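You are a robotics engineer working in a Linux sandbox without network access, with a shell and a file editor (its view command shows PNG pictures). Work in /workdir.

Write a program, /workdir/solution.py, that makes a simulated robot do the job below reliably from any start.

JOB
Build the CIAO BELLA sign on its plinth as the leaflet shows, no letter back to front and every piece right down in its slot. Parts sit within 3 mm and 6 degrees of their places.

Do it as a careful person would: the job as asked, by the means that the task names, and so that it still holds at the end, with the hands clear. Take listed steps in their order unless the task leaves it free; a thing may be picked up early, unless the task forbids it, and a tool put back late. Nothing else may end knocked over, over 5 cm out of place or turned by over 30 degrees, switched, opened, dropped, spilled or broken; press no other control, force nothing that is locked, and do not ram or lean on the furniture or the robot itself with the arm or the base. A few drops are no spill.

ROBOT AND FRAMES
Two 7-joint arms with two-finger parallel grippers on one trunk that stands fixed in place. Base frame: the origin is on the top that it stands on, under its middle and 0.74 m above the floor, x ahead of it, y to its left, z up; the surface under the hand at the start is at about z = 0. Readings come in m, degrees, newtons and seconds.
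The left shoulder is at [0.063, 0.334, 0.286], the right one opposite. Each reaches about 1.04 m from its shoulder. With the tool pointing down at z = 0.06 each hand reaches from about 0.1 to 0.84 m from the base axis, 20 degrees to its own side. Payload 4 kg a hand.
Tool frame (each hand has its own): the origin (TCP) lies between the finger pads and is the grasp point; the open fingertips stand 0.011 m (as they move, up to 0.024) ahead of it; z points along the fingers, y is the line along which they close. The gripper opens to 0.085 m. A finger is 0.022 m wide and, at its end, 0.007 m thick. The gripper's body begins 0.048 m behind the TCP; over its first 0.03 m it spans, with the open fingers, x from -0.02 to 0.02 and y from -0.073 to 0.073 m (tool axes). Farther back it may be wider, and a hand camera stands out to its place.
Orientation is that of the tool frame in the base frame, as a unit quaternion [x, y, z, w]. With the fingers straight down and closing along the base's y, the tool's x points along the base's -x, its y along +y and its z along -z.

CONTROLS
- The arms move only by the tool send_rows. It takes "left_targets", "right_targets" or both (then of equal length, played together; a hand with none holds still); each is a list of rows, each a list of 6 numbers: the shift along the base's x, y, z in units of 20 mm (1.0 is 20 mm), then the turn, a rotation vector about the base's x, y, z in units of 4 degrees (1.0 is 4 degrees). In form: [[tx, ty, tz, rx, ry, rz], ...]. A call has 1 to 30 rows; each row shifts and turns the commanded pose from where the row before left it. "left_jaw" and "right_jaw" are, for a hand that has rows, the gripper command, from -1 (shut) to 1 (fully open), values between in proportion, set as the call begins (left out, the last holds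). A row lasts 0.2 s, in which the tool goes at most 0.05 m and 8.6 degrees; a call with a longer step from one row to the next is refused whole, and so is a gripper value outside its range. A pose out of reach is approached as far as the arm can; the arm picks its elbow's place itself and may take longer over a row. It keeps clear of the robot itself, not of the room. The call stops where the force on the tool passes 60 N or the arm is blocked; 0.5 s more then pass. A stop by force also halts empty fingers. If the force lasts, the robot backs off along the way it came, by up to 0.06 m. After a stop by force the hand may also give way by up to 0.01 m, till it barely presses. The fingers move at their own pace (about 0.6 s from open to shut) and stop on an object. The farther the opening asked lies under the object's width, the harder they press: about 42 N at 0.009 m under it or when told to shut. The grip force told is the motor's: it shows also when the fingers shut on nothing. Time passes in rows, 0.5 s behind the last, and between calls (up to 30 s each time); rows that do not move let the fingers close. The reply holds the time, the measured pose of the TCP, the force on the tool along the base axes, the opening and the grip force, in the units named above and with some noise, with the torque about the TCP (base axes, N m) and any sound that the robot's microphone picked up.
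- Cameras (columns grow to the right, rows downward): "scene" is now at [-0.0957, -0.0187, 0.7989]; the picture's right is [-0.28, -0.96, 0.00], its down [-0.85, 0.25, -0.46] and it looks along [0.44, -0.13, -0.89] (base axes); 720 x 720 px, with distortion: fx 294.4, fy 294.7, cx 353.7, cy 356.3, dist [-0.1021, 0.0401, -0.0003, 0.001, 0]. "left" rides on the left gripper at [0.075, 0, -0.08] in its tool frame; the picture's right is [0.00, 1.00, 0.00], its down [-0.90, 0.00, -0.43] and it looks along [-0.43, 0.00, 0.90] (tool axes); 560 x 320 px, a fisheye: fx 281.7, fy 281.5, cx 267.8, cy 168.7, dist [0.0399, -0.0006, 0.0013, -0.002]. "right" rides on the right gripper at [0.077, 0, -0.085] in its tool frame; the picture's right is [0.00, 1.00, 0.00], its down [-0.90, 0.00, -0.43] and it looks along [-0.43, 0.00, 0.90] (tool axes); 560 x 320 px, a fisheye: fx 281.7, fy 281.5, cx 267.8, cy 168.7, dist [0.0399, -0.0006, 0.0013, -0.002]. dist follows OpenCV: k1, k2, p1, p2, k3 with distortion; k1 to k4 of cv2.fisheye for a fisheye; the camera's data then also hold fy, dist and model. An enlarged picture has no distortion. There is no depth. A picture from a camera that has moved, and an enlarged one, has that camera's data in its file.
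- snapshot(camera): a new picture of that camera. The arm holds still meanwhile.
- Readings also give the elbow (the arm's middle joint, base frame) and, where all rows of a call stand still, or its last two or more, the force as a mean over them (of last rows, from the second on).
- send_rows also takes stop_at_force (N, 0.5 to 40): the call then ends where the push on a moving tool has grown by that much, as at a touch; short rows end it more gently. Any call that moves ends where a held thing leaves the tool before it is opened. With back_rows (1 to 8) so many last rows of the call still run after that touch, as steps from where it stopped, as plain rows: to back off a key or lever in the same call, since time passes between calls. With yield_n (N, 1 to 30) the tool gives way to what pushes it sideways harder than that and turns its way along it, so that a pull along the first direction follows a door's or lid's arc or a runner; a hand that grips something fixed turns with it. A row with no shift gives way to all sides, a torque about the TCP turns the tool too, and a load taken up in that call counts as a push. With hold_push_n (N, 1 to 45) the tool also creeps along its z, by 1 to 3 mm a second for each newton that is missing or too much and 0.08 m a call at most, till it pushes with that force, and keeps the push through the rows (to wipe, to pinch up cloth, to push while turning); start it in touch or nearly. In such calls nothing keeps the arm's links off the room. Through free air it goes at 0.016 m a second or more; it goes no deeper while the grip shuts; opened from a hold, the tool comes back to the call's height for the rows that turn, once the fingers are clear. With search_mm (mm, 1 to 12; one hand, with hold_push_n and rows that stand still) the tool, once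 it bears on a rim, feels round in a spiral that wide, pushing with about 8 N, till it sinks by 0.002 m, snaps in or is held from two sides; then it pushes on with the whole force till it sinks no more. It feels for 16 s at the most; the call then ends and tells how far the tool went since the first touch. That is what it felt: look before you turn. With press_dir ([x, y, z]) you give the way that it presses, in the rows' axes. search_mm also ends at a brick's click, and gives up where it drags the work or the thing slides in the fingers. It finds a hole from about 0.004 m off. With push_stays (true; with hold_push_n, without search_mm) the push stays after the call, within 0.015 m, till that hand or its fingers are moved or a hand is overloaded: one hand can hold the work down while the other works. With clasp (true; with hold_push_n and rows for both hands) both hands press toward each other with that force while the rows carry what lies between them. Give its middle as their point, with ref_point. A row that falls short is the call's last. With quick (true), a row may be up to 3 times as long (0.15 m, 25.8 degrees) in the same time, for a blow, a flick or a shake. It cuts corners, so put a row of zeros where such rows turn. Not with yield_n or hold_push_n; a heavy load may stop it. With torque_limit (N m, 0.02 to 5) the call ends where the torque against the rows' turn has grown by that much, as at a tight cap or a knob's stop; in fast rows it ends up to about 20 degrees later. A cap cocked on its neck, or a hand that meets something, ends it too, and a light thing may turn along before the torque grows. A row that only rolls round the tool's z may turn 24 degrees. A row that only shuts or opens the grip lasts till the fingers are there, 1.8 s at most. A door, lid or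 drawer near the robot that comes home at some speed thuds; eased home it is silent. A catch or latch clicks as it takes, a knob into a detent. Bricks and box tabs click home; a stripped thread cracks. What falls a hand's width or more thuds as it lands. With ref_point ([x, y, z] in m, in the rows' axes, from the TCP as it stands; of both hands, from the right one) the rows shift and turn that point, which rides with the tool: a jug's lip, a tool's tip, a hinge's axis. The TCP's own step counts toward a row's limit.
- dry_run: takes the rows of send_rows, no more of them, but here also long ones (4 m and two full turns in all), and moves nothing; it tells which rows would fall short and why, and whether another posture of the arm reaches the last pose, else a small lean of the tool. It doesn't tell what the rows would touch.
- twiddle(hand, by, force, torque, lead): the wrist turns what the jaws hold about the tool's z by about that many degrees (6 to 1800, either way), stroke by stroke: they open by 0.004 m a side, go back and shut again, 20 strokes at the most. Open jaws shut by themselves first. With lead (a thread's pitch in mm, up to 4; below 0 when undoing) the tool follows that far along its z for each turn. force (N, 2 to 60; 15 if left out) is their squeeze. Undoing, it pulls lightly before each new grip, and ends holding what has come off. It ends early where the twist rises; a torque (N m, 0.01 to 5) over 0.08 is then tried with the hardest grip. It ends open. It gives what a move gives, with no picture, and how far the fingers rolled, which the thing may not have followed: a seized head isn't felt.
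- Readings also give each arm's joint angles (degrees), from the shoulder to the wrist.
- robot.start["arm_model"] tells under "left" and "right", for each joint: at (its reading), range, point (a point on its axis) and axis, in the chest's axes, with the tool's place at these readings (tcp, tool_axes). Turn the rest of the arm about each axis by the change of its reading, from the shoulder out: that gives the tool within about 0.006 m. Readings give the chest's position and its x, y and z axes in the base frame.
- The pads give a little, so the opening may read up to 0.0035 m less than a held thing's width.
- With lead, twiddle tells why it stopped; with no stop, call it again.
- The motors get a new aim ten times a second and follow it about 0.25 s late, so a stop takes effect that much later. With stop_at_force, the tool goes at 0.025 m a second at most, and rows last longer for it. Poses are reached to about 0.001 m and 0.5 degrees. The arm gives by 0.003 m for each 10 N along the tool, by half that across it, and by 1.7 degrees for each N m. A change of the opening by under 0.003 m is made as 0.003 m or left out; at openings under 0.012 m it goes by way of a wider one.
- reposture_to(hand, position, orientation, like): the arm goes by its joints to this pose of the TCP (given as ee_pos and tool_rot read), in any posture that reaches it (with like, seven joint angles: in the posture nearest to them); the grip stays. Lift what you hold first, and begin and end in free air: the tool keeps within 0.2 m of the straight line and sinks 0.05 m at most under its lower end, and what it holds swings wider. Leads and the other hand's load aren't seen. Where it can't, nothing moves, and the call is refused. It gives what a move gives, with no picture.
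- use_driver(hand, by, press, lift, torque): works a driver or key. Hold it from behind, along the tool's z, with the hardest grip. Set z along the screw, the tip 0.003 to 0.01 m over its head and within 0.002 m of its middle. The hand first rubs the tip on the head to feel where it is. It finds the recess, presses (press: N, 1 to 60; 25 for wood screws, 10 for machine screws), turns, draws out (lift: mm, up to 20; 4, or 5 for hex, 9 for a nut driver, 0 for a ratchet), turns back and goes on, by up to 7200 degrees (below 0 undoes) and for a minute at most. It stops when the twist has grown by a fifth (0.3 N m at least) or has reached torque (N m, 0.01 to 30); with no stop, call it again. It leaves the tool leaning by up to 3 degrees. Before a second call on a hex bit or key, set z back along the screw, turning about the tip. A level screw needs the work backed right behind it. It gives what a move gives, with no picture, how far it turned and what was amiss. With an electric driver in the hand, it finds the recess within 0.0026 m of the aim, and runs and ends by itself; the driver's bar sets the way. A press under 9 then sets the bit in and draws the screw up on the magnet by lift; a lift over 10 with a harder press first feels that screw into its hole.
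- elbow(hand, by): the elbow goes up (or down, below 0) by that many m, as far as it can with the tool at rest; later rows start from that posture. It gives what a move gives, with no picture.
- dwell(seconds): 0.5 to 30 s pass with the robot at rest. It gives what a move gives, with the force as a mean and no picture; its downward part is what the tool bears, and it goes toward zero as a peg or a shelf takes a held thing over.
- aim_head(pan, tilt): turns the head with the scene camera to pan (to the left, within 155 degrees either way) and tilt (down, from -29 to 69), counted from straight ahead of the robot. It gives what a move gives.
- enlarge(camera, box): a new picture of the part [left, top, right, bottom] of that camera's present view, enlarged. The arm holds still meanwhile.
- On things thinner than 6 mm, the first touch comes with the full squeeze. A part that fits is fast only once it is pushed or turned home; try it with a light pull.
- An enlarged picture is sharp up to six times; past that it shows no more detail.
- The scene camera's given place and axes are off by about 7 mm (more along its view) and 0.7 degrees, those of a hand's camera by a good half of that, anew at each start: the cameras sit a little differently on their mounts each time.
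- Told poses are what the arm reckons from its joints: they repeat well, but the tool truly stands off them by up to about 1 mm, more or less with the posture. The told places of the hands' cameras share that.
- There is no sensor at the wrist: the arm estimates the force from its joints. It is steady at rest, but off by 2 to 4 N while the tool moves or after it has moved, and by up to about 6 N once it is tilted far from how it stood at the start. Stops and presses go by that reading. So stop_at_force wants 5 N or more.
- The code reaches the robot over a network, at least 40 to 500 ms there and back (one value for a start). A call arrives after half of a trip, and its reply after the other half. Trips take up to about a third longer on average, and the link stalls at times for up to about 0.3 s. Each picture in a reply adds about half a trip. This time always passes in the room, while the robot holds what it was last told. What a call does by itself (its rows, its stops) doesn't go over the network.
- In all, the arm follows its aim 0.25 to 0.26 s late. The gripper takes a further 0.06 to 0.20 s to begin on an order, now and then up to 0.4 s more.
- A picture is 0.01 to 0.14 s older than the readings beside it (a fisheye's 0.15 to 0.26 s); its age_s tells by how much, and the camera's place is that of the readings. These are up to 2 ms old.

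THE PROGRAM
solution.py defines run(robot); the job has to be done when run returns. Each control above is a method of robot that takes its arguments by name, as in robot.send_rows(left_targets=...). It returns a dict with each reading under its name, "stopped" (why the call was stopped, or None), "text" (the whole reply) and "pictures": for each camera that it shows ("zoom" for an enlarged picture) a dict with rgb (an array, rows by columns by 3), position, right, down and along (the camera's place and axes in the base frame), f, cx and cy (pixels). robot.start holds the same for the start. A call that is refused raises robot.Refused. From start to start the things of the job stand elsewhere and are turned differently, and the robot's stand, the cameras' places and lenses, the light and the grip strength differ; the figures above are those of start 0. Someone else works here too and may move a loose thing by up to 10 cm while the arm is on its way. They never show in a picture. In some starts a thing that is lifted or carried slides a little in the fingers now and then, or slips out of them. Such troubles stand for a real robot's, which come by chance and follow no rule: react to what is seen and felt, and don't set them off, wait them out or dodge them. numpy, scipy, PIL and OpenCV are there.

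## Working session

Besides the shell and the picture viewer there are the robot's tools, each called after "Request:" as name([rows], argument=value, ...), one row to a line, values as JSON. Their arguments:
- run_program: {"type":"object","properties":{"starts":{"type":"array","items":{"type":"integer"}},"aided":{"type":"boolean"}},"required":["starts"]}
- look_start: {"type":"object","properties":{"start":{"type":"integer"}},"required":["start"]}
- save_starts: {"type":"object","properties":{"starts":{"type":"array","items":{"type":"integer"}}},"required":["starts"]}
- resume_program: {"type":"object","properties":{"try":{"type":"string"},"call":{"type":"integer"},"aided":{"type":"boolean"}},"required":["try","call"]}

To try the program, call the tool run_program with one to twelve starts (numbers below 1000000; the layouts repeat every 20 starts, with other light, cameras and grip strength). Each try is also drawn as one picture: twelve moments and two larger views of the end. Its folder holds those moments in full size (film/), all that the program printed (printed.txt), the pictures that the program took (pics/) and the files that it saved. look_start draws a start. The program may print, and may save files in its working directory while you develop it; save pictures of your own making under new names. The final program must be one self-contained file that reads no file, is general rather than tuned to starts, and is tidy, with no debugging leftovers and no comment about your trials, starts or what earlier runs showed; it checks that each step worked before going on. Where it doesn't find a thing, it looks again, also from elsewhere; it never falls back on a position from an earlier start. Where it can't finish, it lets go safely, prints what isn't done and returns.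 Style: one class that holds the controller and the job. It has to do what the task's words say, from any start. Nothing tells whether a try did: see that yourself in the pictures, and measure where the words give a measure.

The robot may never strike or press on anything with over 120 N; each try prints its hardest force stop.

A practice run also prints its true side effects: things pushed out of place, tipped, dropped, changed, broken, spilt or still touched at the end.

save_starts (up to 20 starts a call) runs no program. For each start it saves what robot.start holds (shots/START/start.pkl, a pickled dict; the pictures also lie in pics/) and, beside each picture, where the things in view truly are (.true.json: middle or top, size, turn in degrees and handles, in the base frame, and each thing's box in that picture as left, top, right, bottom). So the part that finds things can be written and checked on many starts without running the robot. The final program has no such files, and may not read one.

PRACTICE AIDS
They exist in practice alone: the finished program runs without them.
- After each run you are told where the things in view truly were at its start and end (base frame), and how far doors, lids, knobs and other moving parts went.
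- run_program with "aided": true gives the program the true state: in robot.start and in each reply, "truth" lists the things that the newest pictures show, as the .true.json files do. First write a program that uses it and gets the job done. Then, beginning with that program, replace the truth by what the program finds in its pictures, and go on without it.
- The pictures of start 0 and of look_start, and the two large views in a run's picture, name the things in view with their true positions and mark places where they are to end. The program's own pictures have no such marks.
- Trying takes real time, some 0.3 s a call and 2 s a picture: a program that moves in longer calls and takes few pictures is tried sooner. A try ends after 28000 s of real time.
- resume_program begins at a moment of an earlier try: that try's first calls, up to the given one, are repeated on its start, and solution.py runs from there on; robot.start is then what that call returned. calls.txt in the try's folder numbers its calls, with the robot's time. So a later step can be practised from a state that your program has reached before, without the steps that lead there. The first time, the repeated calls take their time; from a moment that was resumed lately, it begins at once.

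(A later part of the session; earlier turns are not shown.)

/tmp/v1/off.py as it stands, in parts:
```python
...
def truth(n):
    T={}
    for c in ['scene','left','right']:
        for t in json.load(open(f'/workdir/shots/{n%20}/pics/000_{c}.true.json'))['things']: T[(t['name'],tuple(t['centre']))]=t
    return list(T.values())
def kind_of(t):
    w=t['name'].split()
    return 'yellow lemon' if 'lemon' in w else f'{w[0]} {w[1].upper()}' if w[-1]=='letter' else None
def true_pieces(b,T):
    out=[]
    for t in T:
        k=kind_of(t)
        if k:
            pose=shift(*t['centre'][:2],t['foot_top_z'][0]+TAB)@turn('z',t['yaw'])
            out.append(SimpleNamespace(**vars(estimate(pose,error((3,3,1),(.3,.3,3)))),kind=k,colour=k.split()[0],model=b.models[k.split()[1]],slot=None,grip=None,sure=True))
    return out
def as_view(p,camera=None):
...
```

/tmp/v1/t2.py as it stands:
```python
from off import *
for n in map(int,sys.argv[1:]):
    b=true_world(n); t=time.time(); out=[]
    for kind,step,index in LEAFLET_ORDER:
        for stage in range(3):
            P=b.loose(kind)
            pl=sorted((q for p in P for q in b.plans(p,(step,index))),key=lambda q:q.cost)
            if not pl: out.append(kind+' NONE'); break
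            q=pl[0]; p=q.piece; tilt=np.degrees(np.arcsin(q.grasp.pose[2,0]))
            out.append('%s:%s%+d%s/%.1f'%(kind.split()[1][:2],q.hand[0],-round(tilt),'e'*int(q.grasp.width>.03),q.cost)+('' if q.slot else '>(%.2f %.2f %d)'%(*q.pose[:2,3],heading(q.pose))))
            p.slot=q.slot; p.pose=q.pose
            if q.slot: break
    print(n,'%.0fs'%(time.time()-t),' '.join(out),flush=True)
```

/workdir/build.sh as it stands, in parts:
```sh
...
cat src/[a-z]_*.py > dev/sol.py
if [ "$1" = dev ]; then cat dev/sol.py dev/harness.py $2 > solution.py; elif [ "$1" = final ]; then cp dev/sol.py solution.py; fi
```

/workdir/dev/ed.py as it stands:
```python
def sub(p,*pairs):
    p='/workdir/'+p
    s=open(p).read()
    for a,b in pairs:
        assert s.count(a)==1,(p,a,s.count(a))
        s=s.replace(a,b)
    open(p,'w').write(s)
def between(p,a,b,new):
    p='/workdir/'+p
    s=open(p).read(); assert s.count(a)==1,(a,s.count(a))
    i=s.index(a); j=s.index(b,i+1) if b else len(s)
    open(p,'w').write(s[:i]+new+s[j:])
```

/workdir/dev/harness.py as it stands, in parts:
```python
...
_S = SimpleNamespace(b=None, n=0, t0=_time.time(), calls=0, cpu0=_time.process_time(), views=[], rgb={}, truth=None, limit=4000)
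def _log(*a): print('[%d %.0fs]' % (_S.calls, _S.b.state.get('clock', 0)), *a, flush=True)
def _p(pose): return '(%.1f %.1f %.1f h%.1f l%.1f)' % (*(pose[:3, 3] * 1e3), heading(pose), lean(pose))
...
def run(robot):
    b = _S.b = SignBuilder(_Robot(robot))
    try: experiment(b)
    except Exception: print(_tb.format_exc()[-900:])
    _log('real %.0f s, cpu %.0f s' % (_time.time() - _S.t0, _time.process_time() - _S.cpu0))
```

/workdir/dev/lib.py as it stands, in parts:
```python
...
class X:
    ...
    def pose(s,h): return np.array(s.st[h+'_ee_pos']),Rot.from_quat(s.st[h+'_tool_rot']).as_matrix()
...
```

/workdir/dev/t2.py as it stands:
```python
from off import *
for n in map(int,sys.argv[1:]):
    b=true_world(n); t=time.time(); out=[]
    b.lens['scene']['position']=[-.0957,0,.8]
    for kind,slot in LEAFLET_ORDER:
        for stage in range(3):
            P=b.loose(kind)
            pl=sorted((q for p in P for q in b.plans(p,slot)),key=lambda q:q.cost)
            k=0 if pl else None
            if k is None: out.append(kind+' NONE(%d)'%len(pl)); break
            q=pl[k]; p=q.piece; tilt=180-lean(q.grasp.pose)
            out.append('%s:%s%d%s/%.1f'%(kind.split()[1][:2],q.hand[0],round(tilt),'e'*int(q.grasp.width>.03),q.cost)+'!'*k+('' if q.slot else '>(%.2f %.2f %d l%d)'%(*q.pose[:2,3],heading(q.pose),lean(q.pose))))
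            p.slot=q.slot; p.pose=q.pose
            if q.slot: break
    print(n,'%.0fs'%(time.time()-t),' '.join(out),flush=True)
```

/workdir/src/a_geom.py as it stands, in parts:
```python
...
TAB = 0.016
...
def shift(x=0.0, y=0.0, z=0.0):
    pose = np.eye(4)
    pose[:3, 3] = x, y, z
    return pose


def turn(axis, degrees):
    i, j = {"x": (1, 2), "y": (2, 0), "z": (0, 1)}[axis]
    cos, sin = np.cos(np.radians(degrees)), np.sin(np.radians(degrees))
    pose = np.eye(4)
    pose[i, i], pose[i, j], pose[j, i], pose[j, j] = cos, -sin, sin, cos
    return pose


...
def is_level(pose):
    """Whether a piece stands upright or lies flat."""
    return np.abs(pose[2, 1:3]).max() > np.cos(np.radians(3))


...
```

```bash
cd /workdir/dev && python3 - <<'E'
from ed import *
sub('src/a_geom.py',("    return np.abs(pose[2, 1:3]).max() > np.cos(np.radians(3))","    return bool(np.abs(pose[2, 1:3]).max() > np.cos(np.radians(3)))"))
sub('dev/harness.py',("def _log(*a): print('[%d %.0fs]' % (_S.calls, _S.b.state.get('clock', 0)), *a, flush=True)",
"""_print = print; _LOG = open('log.txt', 'w')
def _log(*a): _print('[%d %.0fs]' % (_S.calls, _S.b.state.get('clock', 0)), *a, flush=True, file=_LOG)
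def print(*a): _log(*a); _print(*a, flush=True)"""),
("    except Exception: print(_tb.format_exc()[-900:])\n    _log('real","    except Exception: _log(_tb.format_exc()); print(_tb.format_exc()[-330:])\n    print('real"))
sub('dev/off.py',("            pose=shift(*t['centre'][:2],t['foot_top_z'][0]+TAB)@turn('z',t['yaw'])\n","""            pose=shift(*t['centre'][:2],t['foot_top_z'][0]+TAB)@turn('z',t['yaw'])
            if t['centre'][2]<.012: pose=shift(*t['centre'][:2],.009)@turn('z',t['yaw'])@turn('x',-90)@shift(z=-.0205)
"""))
E
../build.sh; python3 - <<'E'
from off import *
for n in range(20):
    for t in truth(n):
        if kind_of(t) and t['centre'][2]<.03: print(n,t)
E
OPENBLAS_NUM_THREADS=1 python3 t2.py 12; cd ..; ./build.sh dev
```

```text
12 {'name': 'wooden lemon', 'centre': [0.248, -0.449, 0.009], 'size': [0.052, 0.018, 0.073], 'yaw': -162.0, 'tilt': 92, 'foot_top_z': [-0.001, 0.019], 'box': [23, -32, 71, 19]}
12 25s B:r52/5.8>(0.38 -0.25 -90 l0) B:r0/1.6 E:l0/1.9 L:l0/1.4 L:l0/1.5 A:l12/3.1 C:l0/0.9 I:l12/1.9 A:l0/1.6 O:l0/1.8 le:l52/3.0 le:r55e/8.6>(0.46 -0.17 29 l0) le:r0/0.9
```

Request:
run_program(starts=[1,12,6,3], aided=true)

```text
start 1: the program ran to its end; ended at 883 s after 453 calls; force stops 0; side effects: none; picture: runs/013_start1/film.png
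truly, at the start (base frame, m): pink b letter middle [0.19, -0.354, 0.046], turned -101.0 degrees; pink e letter middle [0.201, 0.24, 0.046], turned 98.0 degrees; pink l letter middle [0.276, -0.301, 0.046], turned -101.0 degrees; pink l letter middle [0.266, 0.317, 0.046], turned 98.0 degrees; pink a letter middle [0.251, -0.434, 0.046], turned -101.0 degrees; wooden lemon middle [0.358, -0.447, 0.036], turned -147.0 degrees; blue c letter middle [0.275, 0.25, 0.046], turned 98.0 degrees; blue i letter middle [0.202, -0.287, 0.046], turned -101.0 degrees; blue a letter middle [0.183, 0.375, 0.046], turned -82.0 degrees; blue o letter middle [0.192, 0.307, 0.046], turned -82.0 degrees; wooden lemon middle [0.374, 0.281, 0.036], turned -108.0 degrees; leaflet middle [0.513, 0.052, 0.133], turned -89.0 degrees; stepped sign plinth middle [0.258, -0.01, 0.046], turned -90.0 degrees; slotted letter holder middle [0.229, 0.312, 0.011], turned -82.0 degrees; slotted letter holder middle [0.226, -0.361, 0.011], turned -101.0 degrees
truly, at the end (base frame, m): pink b letter middle [0.225, 0.106, 0.05], turned -90.0 degrees; pink e letter middle [0.225, 0.048, 0.05], turned -91.0 degrees; pink l letter middle [0.226, -0.01, 0.05], turned -90.0 degrees; pink l letter middle [0.226, -0.068, 0.05], turned -90.0 degrees; pink a letter middle [0.226, -0.126, 0.05], turned -90.0 degrees; wooden lemon middle [0.288, -0.155, 0.112], turned 90.0 degrees; blue c letter middle [0.287, 0.077, 0.116], turned -90.0 degrees; blue i letter middle [0.287, 0.019, 0.116], turned -90.0 degrees; blue a letter middle [0.288, -0.039, 0.116], turned -90.0 degrees; blue o letter middle [0.287, -0.097, 0.116], turned -90.0 degrees; wooden lemon middle [0.287, 0.135, 0.112], turned 91.0 degrees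; square green bottle middle [0.214, -0.885, 0.05], turned -70.0 degrees; slotted letter holder middle [0.226, -0.361, 0.011], turned -101.0 degrees; square yellow bottle middle [0.319, -0.885, 0.05], turned -82.0 degrees
The sign is built.
real 1433 s, cpu 195 s

start 12: the program ran to its end; ended at 874 s after 509 calls; force stops 0; side effects: none; picture: runs/013_start12/film.png
truly, at the start (base frame, m): pink b letter middle [0.193, -0.295, 0.046], turned -78.0 degrees; pink e letter middle [0.323, 0.311, 0.046], turned 93.0 degrees; pink l letter middle [0.252, -0.213, 0.046], turned -78.0 degrees; pink l letter middle [0.394, 0.383, 0.046], turned 93.0 degrees; pink a letter middle [0.281, -0.346, 0.046], turned -78.0 degrees; wooden lemon middle [0.248, -0.449, 0.009], turned -162.0 degrees; blue c letter middle [0.398, 0.315, 0.046], turned 93.0 degrees; blue i letter middle [0.179, -0.229, 0.046], turned -78.0 degrees; blue a letter middle [0.315, 0.446, 0.046], turned -87.0 degrees; blue o letter middle [0.319, 0.379, 0.046], turned -87.0 degrees; wooden lemon middle [0.211, 0.391, 0.036], turned 98.0 degrees; leaflet middle [0.579, 0.136, 0.133], turned -97.0 degrees; slotted letter holder middle [0.357, 0.381, 0.011], turned -87.0 degrees; stepped sign plinth middle [0.308, 0.04, 0.046], turned -90.0 degrees
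truly, at the end (base frame, m): pink b letter middle [0.275, 0.156, 0.05], turned -90.0 degrees; pink e letter middle [0.275, 0.098, 0.05], turned -90.0 degrees; pink l letter middle [0.274, -0.018, 0.05], turned -90.0 degrees; pink l letter middle [0.274, 0.04, 0.05], turned -90.0 degrees; pink a letter middle [0.274, -0.076, 0.05], turned -90.0 degrees; wooden lemon middle [0.337, 0.185, 0.112], turned 90.0 degrees; blue c letter middle [0.337, 0.127, 0.116], turned -91.0 degrees; blue i letter middle [0.336, 0.069, 0.116], turned -90.0 degrees; blue a letter middle [0.337, 0.011, 0.116], turned -90.0 degrees; blue o letter middle [0.337, -0.047, 0.116], turned -90.0 degrees; wooden lemon middle [0.337, -0.106, 0.112], turned -90.0 degrees; square green bottle middle [0.264, -0.835, 0.05], turned -70.0 degrees; square yellow bottle middle [0.369, -0.835, 0.05], turned -82.0 degrees; slotted letter holder middle [0.357, 0.381, 0.011], turned -87.0 degrees; square blue bottle middle [0.264, -0.925, 0.05], turned -102.0 degrees
Setback: the pink A does not go into its slot.
The sign is built.
real 1485 s, cpu 196 s

start 6: the program ran to its end; ended at 3206 s after 1464 calls; force stops 0; side effects: none; picture: runs/013_start6/film.png
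truly, at the start (base frame, m): pink b letter middle [0.26, -0.571, 0.046], turned -74.0 degrees; pink e letter middle [0.275, 0.091, 0.046], turned 75.0 degrees; pink l letter middle [0.314, -0.485, 0.046], turned -74.0 degrees; pink l letter middle [0.365, 0.137, 0.046], turned 75.0 degrees; pink a letter middle [0.351, -0.616, 0.046], turned -74.0 degrees; wooden lemon middle [0.082, -0.421, 0.036], turned -169.0 degrees; blue c letter middle [0.347, 0.071, 0.046], turned 75.0 degrees; blue i letter middle [0.242, -0.505, 0.046], turned -74.0 degrees; blue a letter middle [0.311, 0.222, 0.046], turned -105.0 degrees; blue o letter middle [0.293, 0.156, 0.046], turned -105.0 degrees; wooden lemon middle [0.068, 0.175, 0.036], turned -20.0 degrees; leaflet middle [0.571, -0.157, 0.133], turned -85.0 degrees; slotted letter holder middle [0.296, -0.561, 0.011], turned -74.0 degrees; slotted letter holder middle [0.329, 0.147, 0.011], turned -105.0 degrees; stepped sign plinth middle [0.258, -0.21, 0.046], turned -90.0 degrees
truly, at the end (base frame, m): pink b letter middle [0.219, -0.091, 0.05], turned -90.0 degrees; pink e letter middle [0.219, -0.149, 0.05], turned -90.0 degrees; pink l letter middle [0.221, -0.265, 0.05], turned -89.0 degrees; pink l letter middle [0.22, -0.207, 0.05], turned -90.0 degrees; pink a letter middle [0.221, -0.323, 0.05], turned -89.0 degrees; wooden lemon middle [0.283, -0.351, 0.112], turned 91.0 degrees; blue c letter middle [0.281, -0.12, 0.116], turned -89.0 degrees; blue i letter middle [0.38, -0.071, 0.04], turned -30.0 degrees; blue a letter middle [0.282, -0.235, 0.116], turned -89.0 degrees; blue o letter middle [0.365, -0.165, 0.024], turned 119.0 degrees; wooden lemon middle [0.281, -0.062, 0.112], turned 90.0 degrees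; slotted letter holder middle [0.297, -0.561, 0.011], turned -74.0 degrees
Setback: no hand can get at the pink E.
Setback: no hand can get at the pink E.
Setback: no hand can get at the pink E.
Setback: no hand can get at the pink E.
Setback: no hand can get at the pink E.
Setback: no hand can get at the pink E.
Setback: no hand can get at the pink E.
Setback: no hand can get at the pink E.
Setback: no hand can get at the pink L.
Setback: no hand can get at the pink L.
Setback: no hand can get at the pink L.
Setback: no hand can get at the pink L.
Setback: no hand can get at the pink L.
Setback: no hand can get at the pink L.
Setback: no hand can get at the pink L.
Setback: no hand can get at the pink L.
Setback: no hand can get at the pink L.
Setback: no hand can get at the pink L.
Setback: no hand can get at the pink L.
Setback: no hand can get at the pink L.
Setback: no hand can get at the pink L.
Setback: no hand can get at the pink L.
Setback: no hand can get at the pink L.
Setback: no hand can get at the pink L.
Setback: no hand can get at the pink A.
Setback: no hand can get at the pink A.
Setback: no hand can get at the pink A.
Setback: no hand can get at the pink A.
Setback: no hand can get at the pink A.
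Setback: no hand can get at the pink A.
Setback: no hand can get at the pink A.
Setback: no hand can get at the pink A.
Setback: the blue I does not go into its slot.
Setback: the blue I does not go into its slot.
Setback: the blue I does not go into its slot.
Setback: the blue I does not go into its slot.
Setback: the blue I does not go into its slot.
Setback: the blue I does not go into its slot.
Setback: the blue I does not go into its slot.
Setback: the blue I does not go into its slot.
Setback: the blue A does not go into its slot.
Setback: the blue A does not go into its slot.
Setback: the blue A does not go into its slot.
Setback: the blue O has moved.
Setback: the blue O has moved.
Setback: the blue O does not go into its slot.
Setback: the blue O is not where it was.
Setback: the blue O is not where it was.
Setback: the blue O is not where it was.
Setback: the blue O is not where it was.
Setback: the blue O is not where it was.
Not done: the pink E is not in slot 2 of the low step.
Not done: the blue I is not in slot 3 of the high step.
Not done: the blue O is not in slot 5 of the high step.
real 6005 s, cpu 1599 s

start 3: the program ran to its end; ended at 691 s after 389 calls; force stops 0; side effects: none; picture: runs/013_start3/film.png
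truly, at the start (base frame, m): pink b letter middle [0.373, -0.526, 0.046], turned -77.0 degrees; pink e letter middle [0.251, 0.092, 0.046], turned 91.0 degrees; pink l letter middle [0.432, -0.443, 0.046], turned -77.0 degrees; pink l letter middle [0.326, 0.161, 0.046], turned 91.0 degrees; pink a letter middle [0.462, -0.576, 0.046], turned -77.0 degrees; wooden lemon middle [0.414, -0.181, 0.036], turned -138.0 degrees; blue c letter middle [0.326, 0.093, 0.046], turned 91.0 degrees; blue i letter middle [0.358, -0.46, 0.046], turned -77.0 degrees; blue a letter middle [0.25, 0.228, 0.046], turned -89.0 degrees; blue o letter middle [0.251, 0.16, 0.046], turned -89.0 degrees; wooden lemon middle [0.159, 0.264, 0.036], turned 106.0 degrees; slotted letter holder middle [0.41, -0.518, 0.011], turned -77.0 degrees; leaflet middle [0.617, -0.092, 0.133], turned -95.0 degrees; stepped sign plinth middle [0.308, -0.16, 0.046], turned -90.0 degrees; slotted letter holder middle [0.288, 0.161, 0.011], turned -89.0 degrees
truly, at the end (base frame, m): pink b letter middle [0.275, -0.044, 0.05], turned -90.0 degrees; pink e letter middle [0.275, -0.102, 0.05], turned -90.0 degrees; pink l letter middle [0.275, -0.218, 0.05], turned -91.0 degrees; pink l letter middle [0.275, -0.16, 0.05], turned -90.0 degrees; pink a letter middle [0.275, -0.276, 0.05], turned -90.0 degrees; wooden lemon middle [0.337, -0.015, 0.112], turned 90.0 degrees; blue c letter middle [0.337, -0.073, 0.116], turned -90.0 degrees; blue i letter middle [0.337, -0.131, 0.116], turned -90.0 degrees; blue a letter middle [0.337, -0.189, 0.116], turned -90.0 degrees; blue o letter middle [0.337, -0.247, 0.116], turned -90.0 degrees; wooden lemon middle [0.337, -0.305, 0.112], turned 90.0 degrees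; slotted letter holder middle [0.41, -0.518, 0.011], turned -77.0 degrees
Setback: the yellow lemon has moved.
The sign is built.
real 1169 s, cpu 172 s
```

```bash
cd /workdir; sed -n 17,62p runs/013_start6/log.txt | cut -c1-210
```

```text
[46 76s]   + scene blue O (292.2 156.1 21.0 h75.1 l0.1) d0.08 s0.99 
[47 76s]   + scene blue I (243.2 -504.7 21.8 h106.6 l0.1) d0.14 s0.78 
[48 76s]   + scene yellow lemon (67.2 174.2 16.7 h159.9 l0.0) d0.14 s0.83 
[51 76s]   + right yellow lemon (83.3 -420.6 17.4 h10.9 l0.1) d0.16 s0.86 
[52 76s] survey (482.0 -164.0 0.0 h-84.0 l0.0) 0.84 (326.0 148.0 0.0 h76.0 l0.0) 0.69 (298.0 -560.0 0.0 h104.0 l0.0) 0.64
[55 104s] APPROACH True pink B (261.7 -571.1 20.8 h-74.4 l0.1) d0.09 s0.92 right lean 0 w16 cost 1.9 ('low', 0) [-31.  16.  22. 126.  -9.  39. -15.]
[56 104s]   loose pink B (261.2 -569.5 21.8 h-73.8 l0.2) d0.03 s0.79 moved [-1.7 -0.1  1. ]
[59 108s]   loose pink B (261.6 -569.8 21.4 h-74.3 l0.4) d0.06 s0.70 moved [ 0.4  0.3 -0.5]
[61 111s]   follow  off [ 0.  -0.3 -0.3] F [-1.2, 0.0, 1.6] w 0.0159 35.9 1.6s
[65 120s] reposture right True [  22.   12.  -38.  123.   10.   48. -156.] -> [  56.    8.    0.  124.   -0.   47. -145.]
[67 120s]   held d0.07 slid [-1.   0.7  1.8] [-0.1  0.2  0.3] in slot (-0.8 -0.1 98.0 h0.5 l0.3) plinth moved [-0.1  1.  -0.2] agree [0.97 0.98]
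[70 122s]   held d0.04 slid [-0.6 -0.1 -1.3] [-0.  -0.  -0.3] in slot (-0.0 0.5 44.3 h-0.2 l0.1) plinth moved [-0.9 -0.2  0.4] agree [0.98 0.94]
[72 127s]   follow 6 STOP off [-0.2 -0.   1. ] F [0.7, 0.0, 1.3] w 0.0159 36.4 2.1s
[73 128s]   follow 10 [0, 0, -1]  off [ 0.1  0.1 -0.1] F [0.0, -1.0, 9.2] w 0.0159 35.8 1.2s
[75 128s]   held d0.06 slid [0.8 0.6 0. ] [ 0.4 -0.3  0.4] in slot (0.3 0.1 -0.1 h0.1 l0.4) plinth moved [ 0.6  0.3 -1. ] agree [0.97 0.94]
[80 141s] reposture right True [  32.  -19.   77.  100.   18.   85. -123.] -> [ -65.    0.    0.   98.    0.   82. -100.]
[81 141s] survey (482.0 -164.0 0.0 h-84.0 l0.0) 0.84 (326.0 148.0 0.0 h76.0 l0.0) 0.68 (298.0 -560.0 0.0 h104.0 l0.0) 0.64
[84 150s] REFUSED reposture_to it found no way there; nothing moved
[84 150s] reposture left False [-79. -58. -81. 121. -58.  81. -55.] -> [  49.   17.    0.  123.    0.   40. -124.]
[85 150s] APPROACH True pink E (275.2 90.5 20.2 h75.4 l0.1) d0.12 s1.00 left lean 0 w16 cost 1.4 ('low', 1) [-79. -58. -81. 121. -58.  81. -55.]
[86 150s]   loose pink E (275.2 90.2 21.7 h74.9 l0.2) d0.08 s1.00 moved [-0.3 -0.1  1.5]
[89 154s]   loose pink E (275.4 90.2 20.3 h74.8 l0.4) d0.07 s1.00 moved [ 0.  -0.2 -1.4]
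[91 157s]   follow  off [0.1 0.1 0.2] F [-1.3, 0.2, -0.5] w 0.0159 35.7 1.5s
[95 165s] REFUSED reposture_to it found no way there; nothing moved
[95 165s] reposture left False [ -80.  -43. -122.   85.  -38.   72.   52.] -> [71. 33.  0. 86.  0. 61. 19.]
[97 165s]   held d0.07 slid [-1.2  0.6  0.4] [ 0.2 -0.3 -0.1] in slot (-1.3 1.5 96.3 h-0.4 l0.6) plinth moved [ 0.2 -0.9  0.1] agree [0.99 0.99]
[100 168s]   held d0.04 slid [-0.6 -0.1 -0.9] [-0.   0.2  0. ] in slot (-1.4 -0.3 45.0 h-0.3 l0.4) plinth moved [0.8 0.2 0.1] agree [0.98 0.95]
[102 171s]   follow 6 STOP off [ 0.2 -0.2 16.2] F [1.0, 1.1, -1.0] w 0.0159 35.7 1.3s
[103 171s] stop: stopped in row 3 (left hand): it sank and bears again, or is held from two sides; the commanded pose is now th
[103 179s]   follow 12 [0, 0, -1] 3 STOP off [ -0.2   2.2 -15.8] F [1.3, 0.0, 1.1] w 0.0159 35.9 8.1s
[105 179s]   held d0.05 slid [ 0.9 -0.3  1. ] [-0.1 -0.3 -0. ] in slot (-0.7 -0.1 -1.0 h0.1 l0.2) plinth moved [-0.4 -0.2  0.3] agree [1. 1.]
[110 188s] survey (482.0 -164.0 0.0 h-84.0 l0.0) 0.84 (326.0 148.0 0.0 h76.0 l0.0) 0.73 (298.0 -560.0 0.0 h104.0 l0.0) 0.65
[113 199s] APPROACH True pink L (364.5 136.5 20.4 h75.4 l0.3) d0.07 s1.00 left lean 0 w16 cost 1.6 ('low', 2) [  17.   23.  -23.  116.   13.   44. -123.]
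[114 199s]   loose pink L (365.2 135.8 20.4 h75.4 l0.3) d0.06 s0.83 moved [-0.5 -0.9 -0. ]
[117 204s]   loose pink L (365.5 136.8 20.2 h75.2 l0.5) d0.05 s0.71 moved [ 1.1 -0.  -0.2]
[119 207s]   follow  off [ 0.4 -0.2 -0. ] F [0.9, 0.2, -0.6] w 0.0159 36.0 1.6s
[123 219s] reposture left True [ 45.  52. -59.  74.  43.  77. -12.] -> [73. 39.  0. 75.  0. 66. 17.]
[125 219s]   held d0.06 slid [-1.1  0.3  1.8] [0.2 0.7 0. ] in slot (-0.7 0.6 98.1 h-0.2 l0.7) plinth moved [-0.1 -0.  -0.2] agree [1.   0.97]
[128 221s]   held d0.08 slid [0.3 0.2 0.6] [ 0.2  0.9 -0.1] in slot (-0.6 -0.5 46.1 h0.2 l1.1) plinth moved [0.6 0.3 0.8] agree [1.   0.88]
[130 225s]   follow 6 STOP off [-0.   0.2 16. ] F [0.4, 0.1, -0.5] w 0.0159 36.3 1.3s
[131 225s] stop: stopped in row 3 (left hand): it sank and bears again, or is held from two sides; the commanded pose is now th
[131 235s]   follow 12 [0, 0, -1] 3 STOP off [ -0.3   2.8 -13.3] F [0.3, 1.6, -1.2] w 0.0159 35.8 10.0s
[133 235s]   held d0.07 slid [ 0.3 -0.4  0.6] [-0.1 -0.1 -0.3] in slot (-0.2 -0.2 2.2 h-0.8 l2.4) plinth moved [-0.5 -0.4 -0.4] agree [0.97 0.93]
[138 249s] reposture left True [ 44. -34.  68.  99.  31.  94. -24.] -> [-65.   0.   0.  98.   0.  82.  18.]
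[139 249s] survey (482.0 -164.0 0.0 h-84.0 l0.0) 0.84 (326.0 148.0 0.0 h76.0 l0.0) 0.76 (298.0 -560.0 0.0 h104.0 l0.0) 0.65
[142 258s] APPROACH True pink L (316.0 -485.7 19.4 h-74.6 l0.3) d0.15 s1.00 right lean 0 w16 cost 5.6 (420.0 -350.0 16.0 h-60.0 l0.0) [-34.  14.  -5. 129.   2.  37. -48.]
```

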